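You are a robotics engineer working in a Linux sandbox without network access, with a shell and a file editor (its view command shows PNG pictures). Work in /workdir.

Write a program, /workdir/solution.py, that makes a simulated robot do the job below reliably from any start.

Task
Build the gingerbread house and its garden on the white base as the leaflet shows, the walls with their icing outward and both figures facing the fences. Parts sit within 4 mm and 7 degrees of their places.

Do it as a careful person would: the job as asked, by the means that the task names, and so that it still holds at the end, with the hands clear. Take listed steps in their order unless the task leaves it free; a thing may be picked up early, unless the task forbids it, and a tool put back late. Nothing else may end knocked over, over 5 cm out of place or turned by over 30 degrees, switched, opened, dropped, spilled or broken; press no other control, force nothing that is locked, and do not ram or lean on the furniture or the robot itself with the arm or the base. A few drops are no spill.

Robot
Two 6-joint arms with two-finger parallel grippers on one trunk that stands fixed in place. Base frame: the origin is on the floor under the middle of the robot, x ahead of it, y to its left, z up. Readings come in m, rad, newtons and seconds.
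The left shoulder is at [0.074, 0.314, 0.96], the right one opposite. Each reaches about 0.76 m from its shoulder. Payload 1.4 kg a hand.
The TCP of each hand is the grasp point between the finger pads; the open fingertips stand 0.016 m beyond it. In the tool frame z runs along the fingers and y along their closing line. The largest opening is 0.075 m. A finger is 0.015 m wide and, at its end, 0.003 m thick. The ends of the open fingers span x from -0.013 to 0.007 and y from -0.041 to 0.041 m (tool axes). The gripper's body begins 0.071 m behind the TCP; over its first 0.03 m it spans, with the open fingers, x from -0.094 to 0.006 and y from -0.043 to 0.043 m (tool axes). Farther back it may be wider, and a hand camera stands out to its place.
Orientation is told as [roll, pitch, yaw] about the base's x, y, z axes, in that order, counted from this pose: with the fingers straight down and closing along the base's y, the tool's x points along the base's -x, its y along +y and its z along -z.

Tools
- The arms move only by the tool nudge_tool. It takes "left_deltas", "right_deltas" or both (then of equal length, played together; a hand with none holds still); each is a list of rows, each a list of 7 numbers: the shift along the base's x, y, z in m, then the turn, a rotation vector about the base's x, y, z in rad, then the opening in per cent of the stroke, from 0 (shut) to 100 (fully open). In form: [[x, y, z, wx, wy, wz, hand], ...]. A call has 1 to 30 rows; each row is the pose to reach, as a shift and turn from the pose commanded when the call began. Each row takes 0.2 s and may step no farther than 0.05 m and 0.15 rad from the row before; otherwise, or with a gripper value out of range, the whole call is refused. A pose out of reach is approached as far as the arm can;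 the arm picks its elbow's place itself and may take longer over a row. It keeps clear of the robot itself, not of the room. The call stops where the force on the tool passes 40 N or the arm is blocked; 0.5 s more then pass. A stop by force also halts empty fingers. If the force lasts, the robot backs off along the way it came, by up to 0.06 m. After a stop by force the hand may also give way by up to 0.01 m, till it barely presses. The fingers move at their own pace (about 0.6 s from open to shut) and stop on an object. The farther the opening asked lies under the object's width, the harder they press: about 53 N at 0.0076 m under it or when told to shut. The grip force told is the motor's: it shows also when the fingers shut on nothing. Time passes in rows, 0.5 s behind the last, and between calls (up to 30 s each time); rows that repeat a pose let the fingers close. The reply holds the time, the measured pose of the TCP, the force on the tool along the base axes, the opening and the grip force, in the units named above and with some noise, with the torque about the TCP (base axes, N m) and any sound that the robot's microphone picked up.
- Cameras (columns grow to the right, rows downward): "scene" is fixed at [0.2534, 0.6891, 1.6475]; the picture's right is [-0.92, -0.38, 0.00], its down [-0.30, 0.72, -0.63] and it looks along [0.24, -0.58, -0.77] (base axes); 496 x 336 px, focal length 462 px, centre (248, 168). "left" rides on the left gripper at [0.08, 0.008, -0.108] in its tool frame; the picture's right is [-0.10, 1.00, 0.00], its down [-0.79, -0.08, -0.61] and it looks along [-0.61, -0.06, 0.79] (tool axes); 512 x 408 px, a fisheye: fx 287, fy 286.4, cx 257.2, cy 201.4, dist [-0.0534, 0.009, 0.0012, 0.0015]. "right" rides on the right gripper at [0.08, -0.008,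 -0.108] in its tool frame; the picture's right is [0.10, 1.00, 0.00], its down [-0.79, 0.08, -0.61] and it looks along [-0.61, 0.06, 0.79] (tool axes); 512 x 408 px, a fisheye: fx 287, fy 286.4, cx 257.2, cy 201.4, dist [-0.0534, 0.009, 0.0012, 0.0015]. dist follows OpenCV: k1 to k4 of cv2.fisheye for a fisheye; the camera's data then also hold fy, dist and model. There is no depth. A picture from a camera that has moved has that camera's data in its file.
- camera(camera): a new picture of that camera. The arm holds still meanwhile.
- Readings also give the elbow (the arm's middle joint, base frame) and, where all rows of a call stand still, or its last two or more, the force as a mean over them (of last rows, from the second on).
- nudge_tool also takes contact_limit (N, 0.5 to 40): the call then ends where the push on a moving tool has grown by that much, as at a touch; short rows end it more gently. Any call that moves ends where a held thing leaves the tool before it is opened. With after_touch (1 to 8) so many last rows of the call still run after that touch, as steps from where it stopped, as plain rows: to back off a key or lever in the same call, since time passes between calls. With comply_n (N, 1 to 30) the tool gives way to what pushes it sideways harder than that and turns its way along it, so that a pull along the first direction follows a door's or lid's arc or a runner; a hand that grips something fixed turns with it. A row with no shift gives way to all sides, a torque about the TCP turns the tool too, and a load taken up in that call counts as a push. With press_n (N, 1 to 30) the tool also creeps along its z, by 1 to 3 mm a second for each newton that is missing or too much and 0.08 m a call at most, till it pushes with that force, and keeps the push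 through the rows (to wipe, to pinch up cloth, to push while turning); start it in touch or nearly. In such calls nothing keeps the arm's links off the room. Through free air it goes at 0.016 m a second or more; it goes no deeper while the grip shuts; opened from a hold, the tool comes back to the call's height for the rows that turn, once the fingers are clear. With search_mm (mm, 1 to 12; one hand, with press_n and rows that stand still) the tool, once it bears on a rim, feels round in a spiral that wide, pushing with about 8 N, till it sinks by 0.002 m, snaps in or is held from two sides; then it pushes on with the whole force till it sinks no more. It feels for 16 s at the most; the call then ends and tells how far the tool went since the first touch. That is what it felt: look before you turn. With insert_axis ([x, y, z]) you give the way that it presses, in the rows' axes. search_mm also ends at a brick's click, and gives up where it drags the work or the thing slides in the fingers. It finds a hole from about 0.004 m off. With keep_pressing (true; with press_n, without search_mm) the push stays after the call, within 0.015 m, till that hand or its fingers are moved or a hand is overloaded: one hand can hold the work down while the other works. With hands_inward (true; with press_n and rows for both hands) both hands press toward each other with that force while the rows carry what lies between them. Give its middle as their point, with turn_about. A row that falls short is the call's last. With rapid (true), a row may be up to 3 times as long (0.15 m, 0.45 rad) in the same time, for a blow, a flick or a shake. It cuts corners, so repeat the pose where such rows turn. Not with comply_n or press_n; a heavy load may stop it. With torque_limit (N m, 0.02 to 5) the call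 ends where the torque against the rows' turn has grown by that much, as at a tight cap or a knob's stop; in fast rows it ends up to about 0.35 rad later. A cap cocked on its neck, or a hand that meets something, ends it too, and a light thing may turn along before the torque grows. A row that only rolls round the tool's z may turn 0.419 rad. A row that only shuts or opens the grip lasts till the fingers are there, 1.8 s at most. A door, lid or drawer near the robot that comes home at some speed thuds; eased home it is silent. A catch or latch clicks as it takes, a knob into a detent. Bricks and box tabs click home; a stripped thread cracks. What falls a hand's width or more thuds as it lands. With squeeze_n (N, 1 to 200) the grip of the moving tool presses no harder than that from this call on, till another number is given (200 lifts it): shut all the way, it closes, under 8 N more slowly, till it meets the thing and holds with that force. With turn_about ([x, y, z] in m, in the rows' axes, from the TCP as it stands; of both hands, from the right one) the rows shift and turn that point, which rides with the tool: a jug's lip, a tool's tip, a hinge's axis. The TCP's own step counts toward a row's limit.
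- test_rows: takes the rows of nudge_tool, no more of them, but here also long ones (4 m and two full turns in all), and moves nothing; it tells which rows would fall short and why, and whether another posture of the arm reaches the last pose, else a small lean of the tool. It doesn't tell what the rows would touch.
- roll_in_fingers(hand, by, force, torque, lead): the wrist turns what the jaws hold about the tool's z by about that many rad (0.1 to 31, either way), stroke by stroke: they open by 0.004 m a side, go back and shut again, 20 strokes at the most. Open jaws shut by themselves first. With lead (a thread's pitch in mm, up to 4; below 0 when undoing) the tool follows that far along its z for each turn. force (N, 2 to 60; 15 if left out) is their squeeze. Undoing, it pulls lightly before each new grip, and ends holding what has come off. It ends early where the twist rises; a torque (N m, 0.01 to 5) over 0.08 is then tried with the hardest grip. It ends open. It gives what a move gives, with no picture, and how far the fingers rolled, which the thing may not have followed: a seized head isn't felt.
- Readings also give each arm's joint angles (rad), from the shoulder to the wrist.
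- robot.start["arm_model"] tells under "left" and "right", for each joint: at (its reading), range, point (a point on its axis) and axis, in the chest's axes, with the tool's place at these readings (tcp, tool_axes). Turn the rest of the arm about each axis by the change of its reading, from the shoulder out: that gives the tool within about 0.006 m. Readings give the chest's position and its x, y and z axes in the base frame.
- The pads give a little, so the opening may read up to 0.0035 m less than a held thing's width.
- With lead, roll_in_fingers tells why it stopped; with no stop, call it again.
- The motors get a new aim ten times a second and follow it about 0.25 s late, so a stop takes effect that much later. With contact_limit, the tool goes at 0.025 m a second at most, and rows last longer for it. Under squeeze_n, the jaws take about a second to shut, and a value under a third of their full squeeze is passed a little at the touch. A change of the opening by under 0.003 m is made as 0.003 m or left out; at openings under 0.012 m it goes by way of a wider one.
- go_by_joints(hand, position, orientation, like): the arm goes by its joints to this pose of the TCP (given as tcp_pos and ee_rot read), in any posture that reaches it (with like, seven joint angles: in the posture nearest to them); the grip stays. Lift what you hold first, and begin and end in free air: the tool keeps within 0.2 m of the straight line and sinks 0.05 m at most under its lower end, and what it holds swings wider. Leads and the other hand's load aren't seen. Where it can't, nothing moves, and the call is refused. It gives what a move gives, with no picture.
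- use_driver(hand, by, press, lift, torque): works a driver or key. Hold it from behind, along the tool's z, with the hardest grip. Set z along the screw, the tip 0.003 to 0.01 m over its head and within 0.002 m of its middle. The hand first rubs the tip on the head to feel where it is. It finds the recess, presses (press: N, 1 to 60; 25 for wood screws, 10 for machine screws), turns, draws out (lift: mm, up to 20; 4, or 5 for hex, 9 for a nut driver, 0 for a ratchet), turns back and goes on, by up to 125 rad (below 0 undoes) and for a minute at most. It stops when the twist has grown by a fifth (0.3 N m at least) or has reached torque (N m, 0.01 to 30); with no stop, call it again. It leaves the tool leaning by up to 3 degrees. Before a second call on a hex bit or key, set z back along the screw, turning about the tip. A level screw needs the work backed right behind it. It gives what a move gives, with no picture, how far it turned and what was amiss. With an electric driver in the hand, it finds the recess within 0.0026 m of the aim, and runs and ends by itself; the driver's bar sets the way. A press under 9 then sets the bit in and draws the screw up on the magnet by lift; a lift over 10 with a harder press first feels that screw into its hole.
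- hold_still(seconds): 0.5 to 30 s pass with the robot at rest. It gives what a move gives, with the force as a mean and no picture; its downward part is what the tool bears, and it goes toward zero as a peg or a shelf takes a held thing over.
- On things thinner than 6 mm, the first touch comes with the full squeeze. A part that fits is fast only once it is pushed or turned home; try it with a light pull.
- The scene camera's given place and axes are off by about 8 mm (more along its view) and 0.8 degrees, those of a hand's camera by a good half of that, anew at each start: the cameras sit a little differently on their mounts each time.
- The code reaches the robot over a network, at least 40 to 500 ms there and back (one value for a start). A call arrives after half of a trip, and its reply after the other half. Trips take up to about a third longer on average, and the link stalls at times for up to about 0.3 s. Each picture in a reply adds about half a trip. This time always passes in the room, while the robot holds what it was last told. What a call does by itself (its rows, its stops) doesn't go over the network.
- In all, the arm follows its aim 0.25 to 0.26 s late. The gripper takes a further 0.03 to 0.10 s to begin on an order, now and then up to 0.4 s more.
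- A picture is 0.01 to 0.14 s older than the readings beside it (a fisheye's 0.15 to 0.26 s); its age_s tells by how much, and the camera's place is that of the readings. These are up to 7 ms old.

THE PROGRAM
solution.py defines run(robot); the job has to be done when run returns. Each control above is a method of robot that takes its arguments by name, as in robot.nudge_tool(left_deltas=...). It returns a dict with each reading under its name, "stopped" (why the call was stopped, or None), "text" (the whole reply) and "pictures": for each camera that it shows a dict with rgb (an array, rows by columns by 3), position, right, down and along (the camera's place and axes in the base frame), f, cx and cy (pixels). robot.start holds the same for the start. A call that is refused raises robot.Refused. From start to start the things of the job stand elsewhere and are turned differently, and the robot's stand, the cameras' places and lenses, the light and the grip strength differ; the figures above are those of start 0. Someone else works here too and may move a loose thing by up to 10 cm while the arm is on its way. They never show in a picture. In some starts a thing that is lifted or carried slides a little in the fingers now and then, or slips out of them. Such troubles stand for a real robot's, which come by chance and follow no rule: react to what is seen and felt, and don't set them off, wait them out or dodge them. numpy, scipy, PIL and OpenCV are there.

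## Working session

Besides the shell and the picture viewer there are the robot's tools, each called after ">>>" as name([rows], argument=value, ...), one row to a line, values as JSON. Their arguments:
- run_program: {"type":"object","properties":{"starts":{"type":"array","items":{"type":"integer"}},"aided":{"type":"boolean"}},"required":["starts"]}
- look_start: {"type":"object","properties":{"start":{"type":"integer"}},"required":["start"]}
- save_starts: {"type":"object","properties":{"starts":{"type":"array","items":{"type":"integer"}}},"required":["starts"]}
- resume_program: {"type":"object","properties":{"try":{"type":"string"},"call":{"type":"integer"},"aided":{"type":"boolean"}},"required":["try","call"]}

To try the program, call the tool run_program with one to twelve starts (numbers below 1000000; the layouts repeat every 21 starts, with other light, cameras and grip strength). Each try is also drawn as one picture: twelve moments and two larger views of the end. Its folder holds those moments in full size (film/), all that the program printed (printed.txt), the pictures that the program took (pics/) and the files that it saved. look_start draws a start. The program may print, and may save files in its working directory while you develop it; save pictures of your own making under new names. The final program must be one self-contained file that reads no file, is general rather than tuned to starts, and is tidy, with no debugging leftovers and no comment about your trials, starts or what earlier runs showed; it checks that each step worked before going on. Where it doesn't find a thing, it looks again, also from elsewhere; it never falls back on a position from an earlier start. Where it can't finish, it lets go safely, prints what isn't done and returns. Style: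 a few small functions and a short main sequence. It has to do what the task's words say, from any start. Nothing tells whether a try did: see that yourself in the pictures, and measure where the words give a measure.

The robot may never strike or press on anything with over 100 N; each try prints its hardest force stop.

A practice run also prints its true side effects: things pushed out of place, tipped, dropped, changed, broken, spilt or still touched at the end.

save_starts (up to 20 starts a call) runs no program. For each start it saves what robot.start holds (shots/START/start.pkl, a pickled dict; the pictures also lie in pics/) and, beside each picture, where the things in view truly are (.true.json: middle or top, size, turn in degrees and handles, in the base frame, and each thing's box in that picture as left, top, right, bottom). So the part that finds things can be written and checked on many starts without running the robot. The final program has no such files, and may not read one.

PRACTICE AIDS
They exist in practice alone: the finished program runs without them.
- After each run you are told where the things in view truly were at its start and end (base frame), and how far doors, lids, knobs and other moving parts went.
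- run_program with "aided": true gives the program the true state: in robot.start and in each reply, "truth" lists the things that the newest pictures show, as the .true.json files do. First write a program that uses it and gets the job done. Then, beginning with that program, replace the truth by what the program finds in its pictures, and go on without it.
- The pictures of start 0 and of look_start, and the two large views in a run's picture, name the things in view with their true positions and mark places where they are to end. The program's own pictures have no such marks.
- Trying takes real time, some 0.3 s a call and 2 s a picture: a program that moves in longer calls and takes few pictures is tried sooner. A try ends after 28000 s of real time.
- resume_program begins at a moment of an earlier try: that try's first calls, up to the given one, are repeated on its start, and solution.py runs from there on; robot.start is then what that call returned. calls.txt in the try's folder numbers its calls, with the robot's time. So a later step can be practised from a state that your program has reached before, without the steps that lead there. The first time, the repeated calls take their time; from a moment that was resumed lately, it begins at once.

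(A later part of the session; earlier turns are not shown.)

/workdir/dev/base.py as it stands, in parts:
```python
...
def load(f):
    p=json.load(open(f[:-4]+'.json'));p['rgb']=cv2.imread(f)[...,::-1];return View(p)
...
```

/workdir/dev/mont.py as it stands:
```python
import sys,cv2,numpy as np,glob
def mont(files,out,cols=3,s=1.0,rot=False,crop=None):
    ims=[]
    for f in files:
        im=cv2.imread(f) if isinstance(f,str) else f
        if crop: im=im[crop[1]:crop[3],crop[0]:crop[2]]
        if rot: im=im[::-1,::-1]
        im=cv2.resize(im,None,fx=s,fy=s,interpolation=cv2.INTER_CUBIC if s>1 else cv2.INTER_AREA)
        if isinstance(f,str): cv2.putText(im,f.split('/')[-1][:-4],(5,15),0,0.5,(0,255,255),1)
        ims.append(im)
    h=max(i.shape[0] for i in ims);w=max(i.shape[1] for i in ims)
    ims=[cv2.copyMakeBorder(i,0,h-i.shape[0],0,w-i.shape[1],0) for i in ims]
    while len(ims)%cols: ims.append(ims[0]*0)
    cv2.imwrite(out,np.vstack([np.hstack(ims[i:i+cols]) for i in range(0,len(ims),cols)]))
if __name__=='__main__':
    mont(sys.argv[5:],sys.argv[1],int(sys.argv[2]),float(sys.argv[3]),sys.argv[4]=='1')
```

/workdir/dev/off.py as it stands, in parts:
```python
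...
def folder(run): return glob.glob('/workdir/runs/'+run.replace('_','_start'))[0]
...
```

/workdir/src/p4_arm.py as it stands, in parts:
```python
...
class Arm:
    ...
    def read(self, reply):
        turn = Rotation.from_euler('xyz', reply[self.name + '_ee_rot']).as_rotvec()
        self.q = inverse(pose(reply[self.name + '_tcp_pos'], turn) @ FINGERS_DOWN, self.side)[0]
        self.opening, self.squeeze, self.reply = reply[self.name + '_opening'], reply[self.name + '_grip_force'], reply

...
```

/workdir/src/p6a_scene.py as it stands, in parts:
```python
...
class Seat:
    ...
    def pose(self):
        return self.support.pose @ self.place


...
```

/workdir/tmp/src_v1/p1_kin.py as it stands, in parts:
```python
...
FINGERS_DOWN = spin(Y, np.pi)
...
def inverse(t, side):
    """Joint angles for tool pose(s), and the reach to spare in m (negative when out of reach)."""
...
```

```bash
cd /workdir; cat > tmp/q.py <<'E'
exec(open('/workdir/dev/off.py').read())
SH,LOG=pickle.load(open(folder(sys.argv[1])+'/log.pkl','rb'))
for n,kw,r in LOG:
    if int(sys.argv[2])<=n<=int(sys.argv[3]):
        a='left' if 'left_deltas' in kw else 'right';d=np.array(kw.get(a+'_deltas',[[0]*7]))
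        turn = Rotation.from_euler('xyz', r[a + '_ee_rot']).as_rotvec()
        q,sp=inverse(pose(r[a + '_tcp_pos'], turn) @ FINGERS_DOWN, 1 if a=='left' else -1)
        print(n,a[0],len(d),np.array(r[a+'_tcp_pos'])*1e3,np.round(q,3).tolist(),r[a+'_joint angles'],'last',np.round(d[-1][:3]*1e3,1).tolist(),[l[:150] for l in r['text'].split('\n') if 'reach' in l or 'short' in l])
E
python tmp/q.py 036_229 50 97; cat dev/base.py
```

```text
50 l 8 [531.5 147.2 852.4] [0.32, 0.962, 0.899, 1.191, 1.344, -1.231] [0.319, 0.963, 0.0, 0.897, 1.194, 1.344, -1.232] last [1.3, -5.2, -33.5] []
51 l 9 [532.3 146.3 844.5] [0.321, 0.967, 0.922, 1.161, 1.344, -1.231] [0.321, 0.965, 0.0, 0.923, 1.161, 1.344, -1.232] last [0.0, -2.3, -11.8] []
52 l 9 [532.4 145.2 841. ] [0.323, 0.974, 0.923, 1.154, 1.345, -1.226] [0.323, 0.974, 0.0, 0.923, 1.154, 1.346, -1.225] last [-0.9, -0.6, -2.1] []
53 l 1 [531.8 145.4 840.5] [0.323, 0.976, 0.922, 1.157, 1.346, -1.226] [0.323, 0.976, 0.0, 0.923, 1.155, 1.346, -1.227] last [0.0, 0.0, 0.0] []
54 l 9 [533.3 145.4 879.8] [0.322, 0.971, 0.775, 1.302, 1.346, -1.227] [0.323, 0.972, 0.0, 0.771, 1.304, 1.346, -1.227] last [0.1, 0.7, 37.7] []
55 l 30 [503.7 135.3 924.9] [0.282, 0.931, 0.683, 1.488, 1.607, 1.18] [0.283, 0.929, 0.0, 0.688, 1.485, 1.607, 1.18] last [-24.7, -6.7, 49.6] []
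56 l 13 [530.8 143.5 881.2] [0.275, 0.957, 0.801, 1.404, 1.685, 1.868] [0.276, 0.956, 0.0, 0.801, 1.403, 1.686, 1.869] last [23.7, 3.8, -48.3] []
57 r 30 [419.4  60.9 904.9] [0.675, 0.389, 2.096, -0.273, 1.492, 1.549] [0.675, 0.389, 0.0, 2.096, -0.272, 1.491, 1.55] last [180.1, 562.4, -84.7] []
60 l 13 [527.4 140.4 857.9] [0.281, 0.976, 0.857, 1.353, 1.679, 1.881] [0.281, 0.977, 0.0, 0.853, 1.356, 1.679, 1.881] last [0.3, -2.2, -15.8] []
61 l 15 [530.3 140.3 862. ] [0.279, 0.965, 0.863, 1.341, 1.678, 1.88] [0.279, 0.963, 0.0, 0.864, 1.339, 1.677, 1.88] last [1.8, 0.2, -1.7] []
64 l 12 [530.3 140.5 854.4] [0.281, 0.988, 0.849, 1.346, 1.683, 1.883] [0.281, 0.99, 0.0, 0.846, 1.347, 1.682, 1.883] last [-0.1, -1.0, -1.6] []
67 l 17 [535.1 139.7 860.8] [0.277, 1.055, 0.698, 1.442, 1.678, 1.857] [0.278, 1.054, 0.0, 0.698, 1.442, 1.679, 1.857] last [5.1, 0.1, 2.4] []
70 l 17 [533.8 139.7 854.2] [0.281, 1.078, 0.678, 1.457, 1.686, 1.866] [0.281, 1.08, 0.0, 0.675, 1.459, 1.684, 1.866] last [-1.0, -1.2, -1.2] []
71 l 17 [534.6 138.3 860.8] [0.285, 1.075, 0.657, 1.474, 1.69, 1.872] [0.284, 1.073, 0.0, 0.661, 1.47, 1.689, 1.871] last [0.3, -0.5, 2.6] []
74 l 10 [537.4 137.4 852.9] [0.286, 1.066, 0.707, 1.419, 1.693, 1.87] [0.286, 1.068, 0.0, 0.702, 1.422, 1.693, 1.871] last [1.6, -1.0, -12.8] []
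77 l 25 [537.9 138.2 851.6] [0.284, 1.08, 0.685, 1.435, 1.691, 1.885] [0.283, 1.08, 0.0, 0.684, 1.436, 1.691, 1.885] last [-0.8, 1.6, -1.7] []
80 l 30 [539.3 139.2 852.3] [0.282, 1.089, 0.664, 1.446, 1.693, 1.881] [0.281, 1.087, 0.0, 0.668, 1.443, 1.693, 1.881] last [2.9, 2.6, 6.4] []
81 l 9 [537.8 138.2 851.6] [0.284, 1.09, 0.665, 1.449, 1.693, 1.881] [0.284, 1.086, 0.0, 0.674, 1.443, 1.693, 1.881] last [-2.9, -1.3, -7.1] []
84 l 22 [542.1 139.3 861.3] [0.279, 1.107, 0.593, 1.492, 1.692, 1.876] [0.279, 1.107, 0.0, 0.595, 1.491, 1.691, 1.876] last [0.3, 0.7, 12.1] []
85 l 21 [541.5 139.9 858.5] [0.28, 1.11, 0.599, 1.489, 1.696, 1.881] [0.279, 1.112, 0.0, 0.597, 1.491, 1.696, 1.881] last [-1.9, 0.5, -2.6] []
86 l 21 [540.3 138.8 857.1] [0.28, 1.113, 0.599, 1.491, 1.689, 1.875] [0.281, 1.114, 0.0, 0.599, 1.491, 1.689, 1.874] last [-1.2, 0.1, -1.4] []
89 l 29 [584.8 120.4 866.6] [0.287, 1.21, 0.385, 1.431, 1.681, 1.866] [0.288, 1.208, 0.0, 0.391, 1.428, 1.682, 1.866] last [4.5, -2.1, -0.4] []
90 l 18 [548.9 136.8 865.4] [0.287, 1.112, 0.566, 1.486, 1.712, 1.893] [0.288, 1.114, 0.0, 0.564, 1.487, 1.712, 1.894] last [-45.3, 18.0, -8.8] []
91 l 29 [548.8 137.1 858.5] [0.286, 1.133, 0.554, 1.487, 1.711, 1.883] [0.286, 1.131, 0.0, 0.557, 1.487, 1.712, 1.883] last [0.2, -0.5, -1.0] []
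92 l 29 [545.7 136.5 856.8] [0.287, 1.127, 0.572, 1.485, 1.704, 1.882] [0.286, 1.127, 0.0, 0.571, 1.487, 1.703, 1.881] last [0.2, -0.7, -0.3] []
95 l 17 [532.  152.7 850.1] [0.267, 1.107, 0.638, 1.496, 1.721, 1.814] [0.267, 1.108, 0.0, 0.635, 1.496, 1.721, 1.813] last [-6.5, 13.3, 1.8] []
96 l 1 [536.4 152.5 853.9] [0.265, 1.11, 0.617, 1.497, 1.72, 1.815] [0.265, 1.108, 0.0, 0.621, 1.494, 1.719, 1.813] last [-1.6, 1.1, -7.8] []
97 l 20 [592.5 127.6 874.2] [0.281, 1.212, 0.351, 1.429, 1.717, 1.834] [0.281, 1.213, 0.0, 0.347, 1.431, 1.719, 1.834] last [43.2, -20.7, 28.2] []
import sys,pickle,json,glob,os,time
for f in [os.path.basename(f)[:-3] for f in sorted(glob.glob("/workdir/src/p*.py"))]: exec(compile(open(f'/workdir/src/{f}.py').read().replace('        self.colour = np.array(colour, np.float32)','        self.colour = np.array(colour, np.float32);self.corners=[corners,*holes]'),f,'exec'))
sys.path.insert(0,'/workdir/dev')
from mont import mont
np.set_printoptions(precision=1,suppress=True,linewidth=200)
def toolof(r,n): return pose(r[n+'_tcp_pos'],Rotation.from_euler('xyz',r[n+'_ee_rot']).as_rotvec())@FINGERS_DOWN
ORG={0:(.61,.05),1:(.51,-.1),2:(.46,-.1),3:(.56,-.05),4:(.56,-.05),5:(.61,0),6:(.46,-.05),7:(.46,-.05),8:(.56,0),9:(.61,-.1),10:(.56,-.05),11:(.46,0),12:(.56,-.05),13:(.61,.05),14:(.51,0),15:(.51,.1),16:(.61,0),17:(.56,0),18:(.51,-.05),19:(.51,-.1)}
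MOUNT={'left':pose(np.array([79.9,7.7,-106.75])*MM,np.array([-496.7,-547.4,1601.8])*MM),'right':pose(np.array([79.9,-7.2,-106.7])*MM,np.array([-533.8,-483.7,1415.2])*MM)}
def load(f):
    p=json.load(open(f[:-4]+'.json'));p['rgb']=cv2.imread(f)[...,::-1];return View(p)
def kit(start):
    K=pose((*ORG[start%21],0.752))
    return [Body('board',BOARD,K),Body('base',BASE,K)]+[Body(k,SHAPES[k],K@pose((x*MM,y*MM,0))) for k,x,y in RACKED]
def overlay(view,bodies,s=2,rot=True,gain=1.0):
    c,d,o=render(view,bodies)
    im=cv2.resize(np.clip(view.rgb*180*gain,0,255).astype(np.uint8),None,fx=s,fy=s,interpolation=cv2.INTER_CUBIC)
    c=cv2.resize(c,im.shape[1::-1],interpolation=cv2.INTER_NEAREST)
    e=np.zeros(im.shape[:2],bool);e[:,:-1]|=abs(np.diff(c,axis=1)).sum(2)>0.03;e[:-1]|=abs(np.diff(c,axis=0)).sum(2)>0.03
    im[e]=im[e]*0.4+np.array((0,255,255))*0.6
    im=im[...,::-1]
    return np.ascontiguousarray(im[::-1,::-1] if rot and view.dist is not None else im)
def rect(view,o,a,b,ra,rb,res,step=10):
    A,B=np.meshgrid(np.arange(ra[0],ra[1],res),np.arange(rb[0],rb[1],res))
    P=np.array(o)+(A[...,None]*np.array(a)+B[...,None]*np.array(b))*MM
    uv=view.project(P.reshape(-1,3)).reshape(*A.shape,2).astype(np.float32)
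    im=np.clip(cv2.remap(view.rgb*180,uv[...,0],uv[...,1],cv2.INTER_CUBIC),0,255).astype(np.uint8)[...,::-1].copy();ov=im.copy()
    for v in np.arange(np.ceil(ra[0]/step)*step,ra[1],step):
        x=int(round((v-ra[0])/res));cv2.line(ov,(x,0),(x,im.shape[0]),(255,255,0),1);cv2.putText(im,'%d'%v,(x+2,12),0,0.38,(255,255,255),1)
    for v in np.arange(np.ceil(rb[0]/step)*step,rb[1],step):
        y=int(round((v-rb[0])/res));cv2.line(ov,(0,y),(im.shape[1],y),(255,255,0),1);cv2.putText(im,'%d'%v,(2,y-2),0,0.38,(255,255,255),1)
    return cv2.addWeighted(im,0.75,ov,0.25,0)
def scatter(x,y,c=None,size=(300,220),title=''):
    im=np.full((size[1],size[0],3),255,np.uint8);x=np.array(x,float);y=np.array(y,float)
    x0,x1,y0,y1=x.min(),x.max()+1e-9,y.min(),y.max()+1e-9
    for i in range(len(x)):
        cv2.circle(im,(int(15+(x[i]-x0)/(x1-x0)*(size[0]-30)),int(size[1]-20-(y[i]-y0)/(y1-y0)*(size[1]-40))),3,(0,0,255) if c is not None and c[i]>0 else (255,0,0),-1)
    cv2.putText(im,'%s y %.1f..%.1f'%(title,y0,y1),(4,12),0,0.42,(0,0,0),1);cv2.putText(im,'x %.2f..%.2f'%(x0,x1),(4,size[1]-4),0,0.42,(0,0,0),1);cv2.rectangle(im,(0,0),(size[0]-1,size[1]-1),(0,0,0))
    return im
```

```bash
cd /workdir; python dev/show.py 036_229 1.3 2 62 63 87 88
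```

```text
(no output)
```

View /workdir/tmp/m.png

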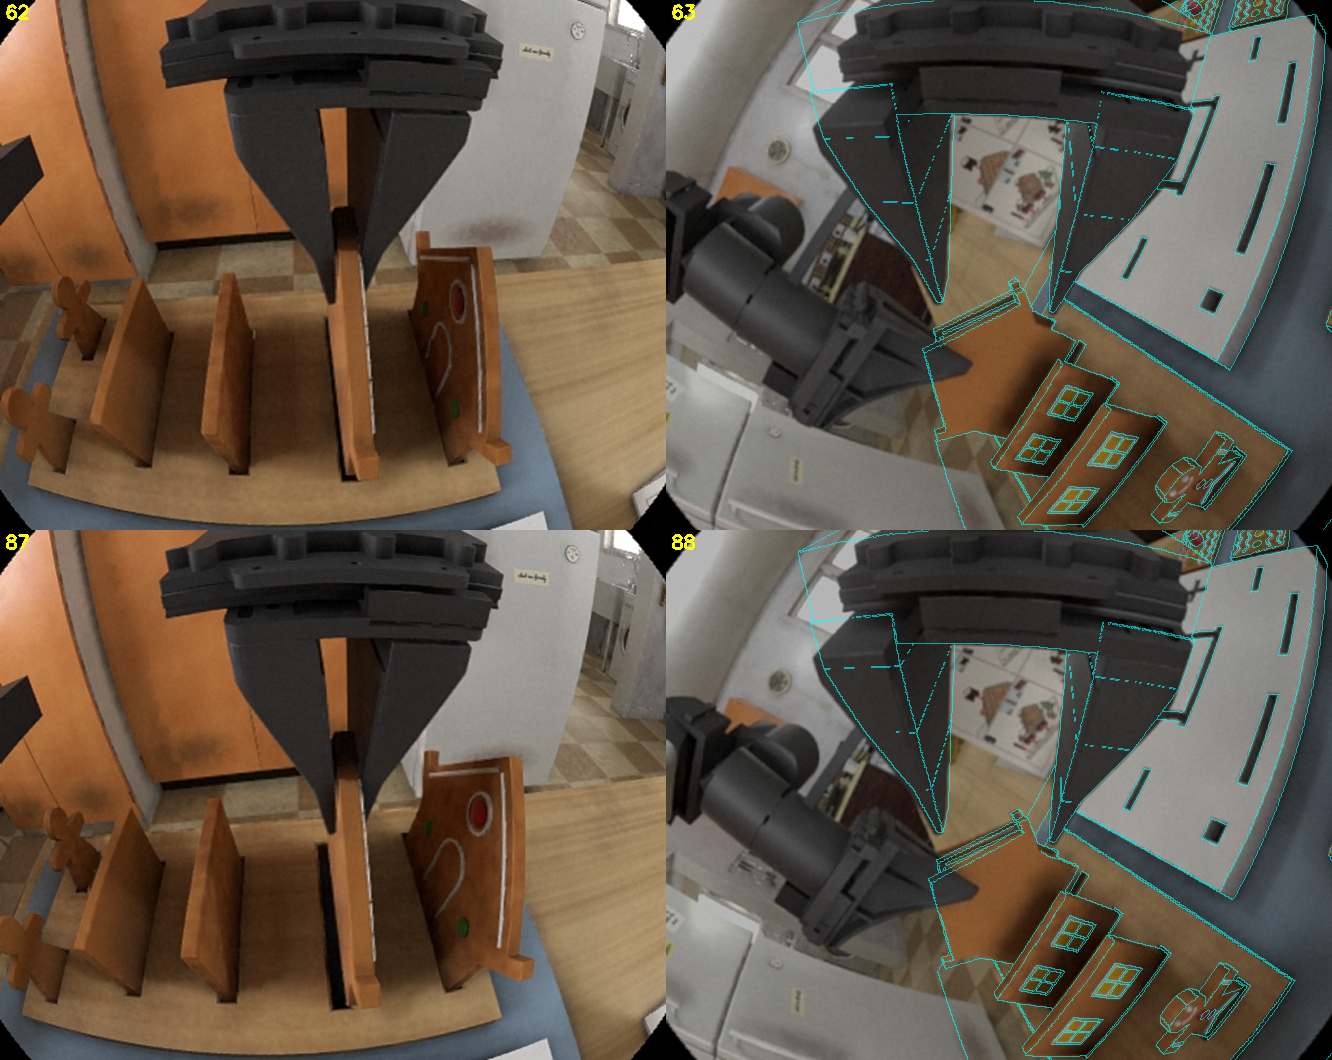

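```bash
cd /workdir; grep -v "look \[" runs/036_start223/out.txt | cut -c1-200 | sed -n 8,70p; python tmp/q.py 036_223 46 112 | cut -c1-110
```

```text
[40]   FOUND chimney [-111.6 -208.9    0.1] [-0.6  0.1 -0.4] | est-true [14.9  2.8  0.1] yaw 2.3 tilt 1/0
[48]   cage [ 0.4  3.9 -8.9] [-0.8  0.1  0.2] 
[49]   cage [-0.1  3.1 -8.6] [-0.9  0.  -0.2] 
[50]   cage [-1.9  1.9 -8.3] [-0.6 -0.2  0. ] 
[51]   cage [-1.8  1.7 -7.9] [-0.5 -0.2 -0. ] 
[52]   pinch 20.9 > 12.2 mm 0.4 N 0.8 s  
[52]   ledge 12.2 mm 0.4 N  
[52]   pull 42.0 [2.3, -0.4, 4.8] [0. 0. 0.] [0. 0. 0.] 
[53]   pull 39.9 [6.0, -0.7, 2.4] [-0.5 -2.1 -0.8] [-2.2 -0.7  0.5] 
[54]   pull 28.8 [5.1, -0.9, 2.1] [ -1.1 -13.2   0.2] [-3.  -0.5  0.9] 
[55]   pull -1.4 [3.9, -1.8, -1.0] [  2.6 -43.4  13. ] [0.1 0.5 0.7] 
[58]   base [-27.6   0.8   0. ] [ 0.   0.  -0.2] 
[59]   base [-27.5   0.8   0. ] [ 0.   0.  -0.2] 
[59] CHECKPOINT near real 179 cpu 23 clock 159
[59] gable [  0. -30.  70.] l c12.0 tilt 39 camdn lean -15/18 open 32/38 to [84.  0.]
[64]   rest 0.46 [ 1.6 -1.4 -0.6] [ 0.2 -0.2 -0.1] | est-true [-5.5  7.6 -0.6] yaw 2.5 tilt 0/0
[66]   cage [12.8 10.6  8.8] [-1.   0.7  1.2] 
[67]   cage [5.3 4.1 4. ] [-0.5  0.4  0.3] 
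[68]   cage [3.9 3.6 4.3] [-0.2  0.3  0.4] 
[69]   cage [ 0.8 -0.7  0.8] [ 0.2  0.1 -0.1] 
[71]   pinch 32.9 > 6.7 mm 4.0 N 1.0 s  
[72]   lifted 6.7 mm 3.9 N  
[77]   hold 0.46 4.0 N [-1.1 -3.1 -6.6] [-2.4  0.5 -1. ] | est-true [ 7.8 11.5 -2.3] yaw 1.9 tilt 16/16
[82]   hold 0.46 4.5 N [-1.2 -6.7 -7.4] [-4.1  0.7 -1.3] | est-true [ 8.7 13.4 -4.1] yaw 2.3 tilt 18/18
[82]   hover [ 0.2 -3.9 15.5] [-1.7 -0.1 -0. ] 
[85]   hold 0.44 0.40 4.4 N [-1.2 -6.6 -7.3] [-4.   0.8 -1.5] | est-true [ 8.3 12.7 -4. ] yaw 2.9 tilt 18/18
[85]   hover [ 1.  -1.6 15.5] [ 0.  -0.4  0. ] 
[88]   hold 0.41 0.36 4.0 N [-1.  -8.  -7.8] [-4.7  0.6 -1.8] | est-true [ 8.2 14.1 -3.9] yaw 1.5 tilt 18/18
[88]   down [-2.6 -1.8 11.7] [-0.5  0.2 -0.2] 
[91]   hold 0.40 0.34 3.7 N [-0.1 -8.  -8.3] [-4.4  0.1 -2.1] | est-true [ 7.5 13.7 -4.2] yaw 1.6 tilt 19/19
[91]   down [-5.3  0.6 11.5] [ 0.8  0.6 -0.5] 
[95]   hold 0.40 0.39 4.2 N [ 0.  -8.2 -8.4] [-4.3 -0.  -2.3] | est-true [ 7.2 12.6 -3.8] yaw 0.7 tilt 18/19
[95]   down [-1.7 -1.3 11.9] [ 0.3  0.2 -0.2] 
[98]   hold 0.43 0.39 4.5 N [ 0.1 -9.1 -7.3] [-5.9  0.  -2.3] | est-true [ 6.9 13.6 -3.2] yaw 0.8 tilt 18/19
[98]   hover [ 0.7 -0.4 25.5] [-1.4  0.1  0.3] 
[101]   hold 0.40 0.36 3.7 N [ 0.3 -8.4 -8. ] [-4.8 -0.2 -2.4] | est-true [ 7.3 14.  -3.4] yaw 0.9 tilt 19/19
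[101]   down [-3.   1.  11.3] [-0.1  0.6 -0.1] 
[102]   home [-4.1  2.1 12.6] [-0.1  0.9 -0.1] 
[107]   placed 0.04 off 0.67 [ 0.1 -0.2 -3. ] [ 0.1 -2.9 -0.1] | est-true [18.9 18.8 34.9] yaw 14.8 tilt 3/90
[112]   placed 0.06 off 3.59 [1.5 2.9 7.9] [  2.2 -15.4  -0.2] | est-true [30.7 18.4 43.8] yaw 14.3 tilt 16/90
[112] MISHAP the gable is lost
[117]   in slot 0.03 [0.6 0.5 0.5] [-0.1  5.7  0.2] | est-true [-55.9  10.    0.2] yaw 2.8 tilt 6/0
[121]   in slot 0.05 [1.2 0.5 0.2] [-0.  -2.   0.6] | est-true [19.7 18.  38.2] yaw 15.3 tilt 2/90
[125]   guess 0.81 [102.  -19.6  22.3] [ -9.5 -87.2 -10.1] | est-true [ 7.4 10.1 -0.8] yaw -0.9 tilt 88/90
[129]   guess 0.82 [102.1 -19.9  21.9] [-10.  -87.2  -9.6] | est-true [ 7.5  9.8 -1.3] yaw 13.4 tilt 88/90
[129] CHECKPOINT put real 481 cpu 53 clock 332
[129] TROUBLE no arm can bring the gable to its place
[129] gable [ 0.  0. 80.] l c10.2 tilt  9 camup lean -21/-6 open 37/27 to [-14.   0.]
[134]   rest 0.59 [ 0.8 -0.  -0.2] [-0.1 -0.6 -0. ] | est-true [-6.7 11.8 -0.2] yaw 2.6 tilt 1/0
[136]   cage [ 1.2 -5.8 -1.5] [1.1 0.4 0.5] 
[137]   cage [-0.5 -6.  -5.8] [ 0.9 -0.   0. ] 
[138]   cage [ 0.8  1.1 -0. ] [-0.3 -0.   0.3] 
[140]   pinch 38.0 > 7.4 mm 7.8 N 1.0 s  
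[141]   lifted 6.9 mm 4.6 N  
[145]   hold 0.27 0.65 3.5 N [ -2.1  -1.9 -18.3] [-1.4  0.5 -0.4] | est-true [ 5.7  6.1 -1.9] yaw 3.3 tilt 5/6
[149]   hold 0.67 3.8 N [ -1.7  -1.6 -19. ] [-1.4  0.4 -0.4] | est-true [ 6.1  5.6 -1. ] yaw 2.8 tilt 6/7
[149]   hover [ 0.8  0.4 17.3] [0.4 0.  0.1] 
[152]   hold 0.73 4.1 N [ -1.4  -2.4 -18.1] [-1.9  0.3 -0.5] | est-true [ 5.4  6.3 -2.3] yaw 2.7 tilt 7/7
[152]   down [ 3.4 -1.6 12.1] [-0.3 -0.5 -0. ] 
[155]   hold 0.72 4.1 N [ -1.1  -1.3 -17.6] [-1.4  0.2 -0.6] | est-true [ 6.   6.3 -2.2] yaw 2.8 tilt 7/8
[155]   down [ 5.7 -1.2 12.2] [-0.1 -1.1 -0. ] 
[158]   hold 0.75 4.2 N [ -0.8  -0.5 -17.3] [-0.9  0.1 -0.6] | est-true [ 6.   5.8 -2.3] yaw 2.9 tilt 7/7
[158]   down [ 4.2 -2.5 12.1] [-0.2 -0.8  0.1] 
47 l 8 [509.6  82.7 799.2] [0.471, 1.031, 0.984, 1.015, 1.404, -1.064] [0.471, 1.03, 0.0, 0.986, 1.014, 1.405,
48 l 9 [511.7  82.  792.6] [0.474, 1.043, 0.99, 0.992, 1.416, -1.064] [0.475, 1.042, 0.0, 0.991, 0.991, 1.415,
49 l 9 [510.9  81.5 792.4] [0.475, 1.039, 0.997, 0.986, 1.415, -1.057] [0.475, 1.04, 0.0, 0.995, 0.988, 1.415,
50 l 9 [509.7  79.6 792.4] [0.478, 1.041, 0.992, 0.992, 1.409, -1.058] [0.478, 1.042, 0.0, 0.993, 0.991, 1.408
51 l 9 [509.5  79.7 792. ] [0.478, 1.043, 0.991, 0.993, 1.409, -1.058] [0.478, 1.042, 0.0, 0.995, 0.991, 1.408
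52 l 1 [508.4  79.6 792.2] [0.478, 1.043, 0.989, 0.999, 1.406, -1.056] [0.478, 1.044, 0.0, 0.99, 0.998, 1.407,
53 l 5 [506.2  79.2 793.2] [0.484, 0.983, 1.102, 0.905, 1.415, -1.054] [0.483, 0.983, 0.0, 1.103, 0.904, 1.415
54 l 5 [495.1  78.3 792.2] [0.499, 0.929, 1.211, 0.838, 1.427, -1.043] [0.499, 0.929, 0.0, 1.211, 0.838, 1.426
55 l 5 [464.8  79.3 778.6] [0.524, 0.893, 1.333, 0.804, 1.417, -1.022] [0.525, 0.894, 0.0, 1.332, 0.805, 1.417
56 l 1 [463.9  78.8 776.6] [0.525, 0.896, 1.335, 0.8, 1.412, -1.022] [0.525, 0.895, 0.0, 1.337, 0.799, 1.414, 
57 l 13 [463.4  84.5 817. ] [0.513, 0.817, 1.31, 0.903, 1.407, -1.04] [0.513, 0.819, 0.0, 1.307, 0.906, 1.407,
60 l 1 [462.8  84.  816.8] [0.515, 0.819, 1.307, 0.907, 1.408, -1.04] [0.515, 0.819, 0.0, 1.307, 0.906, 1.407,
61 l 1 [463.   84.2 816.7] [0.515, 0.82, 1.307, 0.907, 1.408, -1.04] [0.515, 0.819, 0.0, 1.307, 0.906, 1.407, 
62 l 30 [562.8 177.  831. ] [0.328, 1.089, 0.769, 1.185, 2.086, 1.249] [0.328, 1.093, 0.0, 0.761, 1.192, 2.086
63 l 13 [615.2 227.6 854.5] [0.274, 1.172, 0.583, 1.287, 2.3, 1.958] [0.274, 1.171, 0.0, 0.585, 1.286, 2.3, 1.
65 l 8 [623.5 248.3 827.5] [0.236, 1.165, 0.71, 1.126, 2.312, 1.898] [0.236, 1.166, 0.0, 0.709, 1.126, 2.313, 
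66 l 10 [623.9 254.6 812.4] [0.222, 1.176, 0.744, 1.077, 2.303, 1.876] [0.222, 1.18, 0.0, 0.737, 1.082, 2.302,
67 l 11 [627.2 257.2 822.7] [0.218, 1.168, 0.725, 1.09, 2.309, 1.88] [0.218, 1.168, 0.0, 0.724, 1.091, 2.309, 
68 l 11 [627.4 258.5 823.5] [0.216, 1.158, 0.743, 1.075, 2.312, 1.871] [0.216, 1.162, 0.0, 0.735, 1.08, 2.313,
69 l 11 [629.9 258.6 829.3] [0.217, 1.161, 0.717, 1.091, 2.319, 1.876] [0.216, 1.164, 0.0, 0.71, 1.096, 2.318,
70 l 7 [609.3 260.3 828.4] [0.217, 1.142, 0.737, 1.176, 2.299, 1.891] [0.216, 1.141, 0.0, 0.737, 1.176, 2.299,
71 l 1 [612.9 260.1 830.6] [0.217, 1.143, 0.73, 1.167, 2.302, 1.892] [0.216, 1.141, 0.0, 0.733, 1.164, 2.302, 
72 l 9 [611.4 259.8 860.5] [0.217, 1.155, 0.585, 1.311, 2.298, 1.89] [0.216, 1.157, 0.0, 0.581, 1.314, 2.297, 
73 l 30 [558.9 151.  923.2] [0.251, 1.011, 0.542, 1.28, 1.37, -0.3] [0.251, 1.012, 0.0, 0.541, 1.281, 1.37, -0
74 l 17 [636.9  83.7 867.1] [0.262, 1.176, 0.558, 0.915, 0.971, -1.232] [0.262, 1.178, 0.0, 0.555, 0.916, 0.97
75 r 29 [565.3 -29.2 886.8] [0.305, 0.715, 1.665, -0.174, 1.14, 1.181] [0.305, 0.714, 0.0, 1.665, -0.175, 1.14
78 l 14 [636.6  85.  855.6] [0.248, 1.126, 0.721, 0.778, 0.927, -1.219] [0.248, 1.126, 0.0, 0.723, 0.777, 0.92
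79 l 16 [638.8  87.4 857.3] [0.242, 1.115, 0.741, 0.757, 0.922, -1.225] [0.243, 1.115, 0.0, 0.738, 0.759, 0.92
80 l 16 [638.7  84.7 858.8] [0.247, 1.109, 0.75, 0.747, 0.924, -1.226] [0.248, 1.11, 0.0, 0.747, 0.749, 0.923,
83 l 15 [638.6  84.2 857.6] [0.241, 1.104, 0.774, 0.718, 0.898, -1.21] [0.241, 1.103, 0.0, 0.775, 0.719, 0.897
86 l 6 [641.5  84.5 854.4] [0.238, 1.109, 0.783, 0.693, 0.893, -1.215] [0.239, 1.107, 0.0, 0.789, 0.689, 0.894
89 l 24 [642.6  82.5 854. ] [0.238, 1.091, 0.832, 0.636, 0.883, -1.206] [0.237, 1.093, 0.0, 0.831, 0.635, 0.88
92 l 30 [637.3  82.6 854.2] [0.243, 1.066, 0.873, 0.626, 0.894, -1.197] [0.243, 1.068, 0.0, 0.869, 0.628, 0.89
93 l 3 [639.2  83.  854.8] [0.241, 1.07, 0.866, 0.624, 0.893, -1.198] [0.241, 1.07, 0.0, 0.867, 0.623, 0.894, 
96 l 14 [638.   82.6 866.9] [0.244, 1.053, 0.849, 0.656, 0.899, -1.191] [0.243, 1.056, 0.0, 0.845, 0.66, 0.899
99 l 9 [640.5  82.3 853.2] [0.243, 1.066, 0.886, 0.595, 0.898, -1.19] [0.243, 1.065, 0.0, 0.888, 0.593, 0.899,
102 l 4 [641.6  82.6 853.8] [0.242, 1.066, 0.885, 0.592, 0.897, -1.191] [0.243, 1.065, 0.0, 0.887, 0.588, 0.89
103 l 1 [643.   81.4 855.3] [0.243, 1.064, 0.888, 0.58, 0.898, -1.189] [0.243, 1.065, 0.0, 0.885, 0.583, 0.899
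104 l 21 [667.4  84.9 849. ] [0.249, 1.214, 0.603, 0.721, 0.976, -1.254] [0.25, 1.213, 0.0, 0.606, 0.721, 0.97
105 l 9 [654.1 113.7 879.6] [0.202, 1.059, 0.781, 0.727, 0.944, -1.297] [0.202, 1.058, 0.0, 0.784, 0.724, 0.94
108 r 29 [ 240.1 -498.9  992.1] [-0.725, 0.099, 1.673, 1.363, 1.573, -0.723] [-0.726, 0.099, 0.0, 1.674, 1.363
109 l 17 [616.4  63.1 923.7] [0.508, 0.859, 1.008, 0.743, 1.705, -1.879] [0.508, 0.859, 0.0, 1.009, 0.744, 1.7
111 l 17 [593.9  25.2 889.2] [0.685, 1.111, 0.76, 0.678, 2.221, -0.778] [0.686, 1.112, 0.0, 0.757, 0.679, 2.22
```

```bash
cd /workdir; python dev/show.py 036_223 1.3 2 49 58 60 107
```

```text
Traceback (most recent call last):
  File "/workdir/dev/show.py", line 10, in <module>
    n=int(a.rstrip('r'));v=load(files[n]);sh=[x for x in SH if x[0]==n]
                                ~~~~~^^^
KeyError: 49
```

```bash
cd /workdir; grep -v "look \[" runs/036_start219/out.txt | cut -c1-200 | sed -n 8,60p; cat > tmp/t2b.py <<'E'
print(open('/workdir/tmp/t2.py').read())
E
python tmp/t2b.py
```

```text
[40]   guess 0.17 [ -93.8 -246.3    0.2] [ -0.1  -0.1 116.8] | est-true [23.5 -2.3  0.2] yaw 44.4 tilt 0/0
[40]   guess 0.19 [ -90.2 -242.7   -0. ] [  0.1   0.1 -68.2] | est-true [27.1  1.4 -0. ] yaw 39.4 tilt 0/0
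[40]   guess 0.16 [ -92.7 -246.4    0.2] [ 0.   0.1 30.1] | est-true [24.7 -2.4  0.2] yaw -42.3 tilt 0/0
[40]   guess 0.21 [ -89.4 -246.6   -0.2] [   0.2    0.1 -152.1] | est-true [27.9 -2.4 -0.2] yaw -44.5 tilt 0/0
[40] CHECKPOINT found real 151 cpu 23 clock 128
[40]   FOUND roof [ -22.4 -248.    -1.6] [-0.1  0.1 90. ] | est-true [26.   1.2 -1.6] yaw 2.6 tilt 0/0
[40]   FOUND roof [  94.3 -254.6   -0.2] [ 0.2  0.4 60.5] | est-true [26.9  5.9 -0.2] yaw 2.1 tilt 0/0
[40]   FOUND chimney [ -91.7 -246.5   -0.4] [ 0.   0.3 74.6] | est-true [25.8 -2.4 -0.4] yaw 2.2 tilt 0/0
[47]   cage [ 0.8 -2.5 -8.1] [ 0.6 -0.   0.2] 
[48]   cage [ 0.3 -0.  -0.5] [ 0.1 -0.   0.1] 
[49]   pinch 21.0 > 16.1 mm 32.4 N 1.1 s  
[49]   ledge 16.1 mm 32.4 N  
[49]   pull 42.0 [3.3, 1.6, 0.5] [0. 0. 0.] [0. 0. 0.] 
[50]   pull 40.4 [6.9, 2.2, 0.3] [-0.5  1.6  0. ] [ 1.8 -0.8 -0.1] 
[51]   pull 38.2 [9.6, 1.8, -0.6] [-0.8  3.8  0.5] [ 4.3 -1.4 -0.2] 
[52]   pull 31.2 [9.1, 0.3, -0.4] [-2.2 10.9  0.7] [ 6.2 -1.6  0.1] 
[53]   pull 17.6 [9.7, 1.1, -0.2] [-3.8 24.4  0.4] [ 6.5 -1.7  0.5] 
[54]   pull 2.4 [9.7, 0.0, 0.9] [-4.9 39.6  0.2] [ 6.5 -1.9  0.7] 
[57]   base [-34.8   2.9  -0. ] [ 0.   0.  -1.7] 
[58]   base [-34.8   2.8  -0. ] [ 0.   0.  -1.7] 
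[58] CHECKPOINT near real 210 cpu 25 clock 171
[58] gable [  0. -30.  70.] l c17.6 tilt 59 camdn lean -9/-6 open 31/27 to [-14.   0.]
[63]   rest 0.62 [ 0.6  0.4 -1.2] [-0.5 -0.3 -0.7] | est-true [ 2.9  3.5 -1.2] yaw 1.9 tilt 1/0
[65]   cage [-0.3  1.8  0.1] [-0.1  0.1  0.5] 
[67]   pinch 31.1 > 6.6 mm 3.8 N 1.5 s  
[68]   lifted 6.6 mm 4.1 N  
[72]   hold 0.66 3.9 N [ 0.6 -3.4 -4.7] [-0.7 -0.3 -0.3] | est-true [13.6 -0.5 -0. ] yaw 1.9 tilt 7/6
[77]   hold 0.69 3.8 N [ 0.5 -3.6 -5.2] [-1.5 -0.  -0.4] | est-true [14.3 -0.1 -1.2] yaw 2.1 tilt 5/6
[77]   hover [-0.4  3.4 14.1] [-0.2  0.6  0.1] 
[80]   hold 0.64 3.8 N [ 0.3 -3.6 -5.1] [-1.4  0.  -0.3] | est-true [13.7 -0.8 -0.5] yaw 2.1 tilt 6/6
[80]   hover [-0.7  1.2 17.8] [0.1 0.1 0.1] 
[83]   hold 0.68 4.0 N [ 0.7 -4.3 -5.2] [-1.7 -0.2 -0.4] | est-true [13.9 -0.5 -1.3] yaw 1.7 tilt 6/6
[83]   down [-0.2 -0.4  7.1] [-0.5 -0.4 -0.3] 
[84]   home [ 0.7 -1.6  5.9] [-0.6 -0.6 -0.3] 
[89]   placed 0.76 off 0.07 [ 0.4 -0.5 -1. ] [-0.2 -0.4 -0. ] | est-true [14.3  0.3 -1. ] yaw 2.9 tilt 0/0
[89] CHECKPOINT put real 341 cpu 39 clock 251
[89] gable [ 0. 30. 70.] r c11.1 tilt  9 camdn lean -9/21 open 28/38 to [84.  0.]
[95]   rest 0.78 [ 0.2 -1.  -1.1] [-0.2 -0.2 -0.3] | est-true [14.4 -0.4 -1.1] yaw 2.8 tilt 0/0
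[97]   cage [-0.8  1.7  8.6] [-0.5  0.   0.2] 
[98]   cage [0.8 2.9 7.5] [-0.6  0.2  0. ] 
[99]   cage [-0.7 -1.6 -4.7] [ 0.4 -0.2 -0. ] 
[100]   cage [-0.6 -2.8 -2.7] [ 0.2 -0.5 -0.2] 
[102]   pinch 28.0 > 7.3 mm 5.9 N 1.2 s  
[103] STOPPED stopped in row 10 (right hand): the held thing left the tool; the commanded pose is now the measured one
[104]   lifted 6.6 mm 2.7 N  
[109]   hold 0.32 0.57 3.6 N [ -1.8  10.3 -15.4] [10.1  0.5  0.2] | est-true [17.1  2.3 -1.1] yaw 6.5 tilt 23/23
[114]   hold 0.60 3.3 N [ -1.7  10.2 -15.7] [10.   0.3  0.4] | est-true [16.6  2.5 -2.2] yaw 3.3 tilt 20/19
[114]   hover [ 2.2  0.7 16.9] [ 0.3 -1.3  0.1] 
[119]   hold 0.61 2.8 N [ -1.8  10.3 -15.9] [10.1  0.2  0.4] | est-true [16.2  2.7 -2.3] yaw 2.6 tilt 20/20
[119]   hover [ 3.2 -1.6 17.8] [ 0.4 -1.1  0.4] 
[122]   hold 0.72 3.2 N [ -1.9  10.2 -15.4] [10.2  0.3  0.5] | est-true [16.3  2.7 -1. ] yaw 2.9 tilt 20/20
[122]   hover [ 1.8 -1.7 22.3] [ 0.1 -0.6 -0.2] 
[125]   hold 0.72 3.3 N [ -1.8  10.5 -15. ] [10.4  0.3  0.5] | est-true [16.2  3.  -0.9] yaw 3.1 tilt 20/20
exec(open('/workdir/dev/pl.py').read())
for s in map(int,sys.argv[1:]):
    S=setup(s);out=[];done=[];t0=time.time()
    for kind,goals in leaflet(S.base):
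        C=[p for p in S.parts if p.name==kind and p not in done]
        for _ in range(3):
            l=cheapest(plan(S,p,goals) for p in C)
            if l.cost==np.inf: out.append('FAIL '+kind);l.part.seat=goals[0];l.part.pose=goals[0].pose;break
            if l.cost>(7.6 if kind[0]=='p' else 4.5): out.append(desc(l))
            C=[l.part];l.part.seat=l.target.seat;l.part.pose=l.part.seat.pose
            if l.part.seat in goals: break
        done.append(l.part)
    print(s,ORG[s],'%.0fs'%(time.time()-t0),' '.join(out),flush=True)
```

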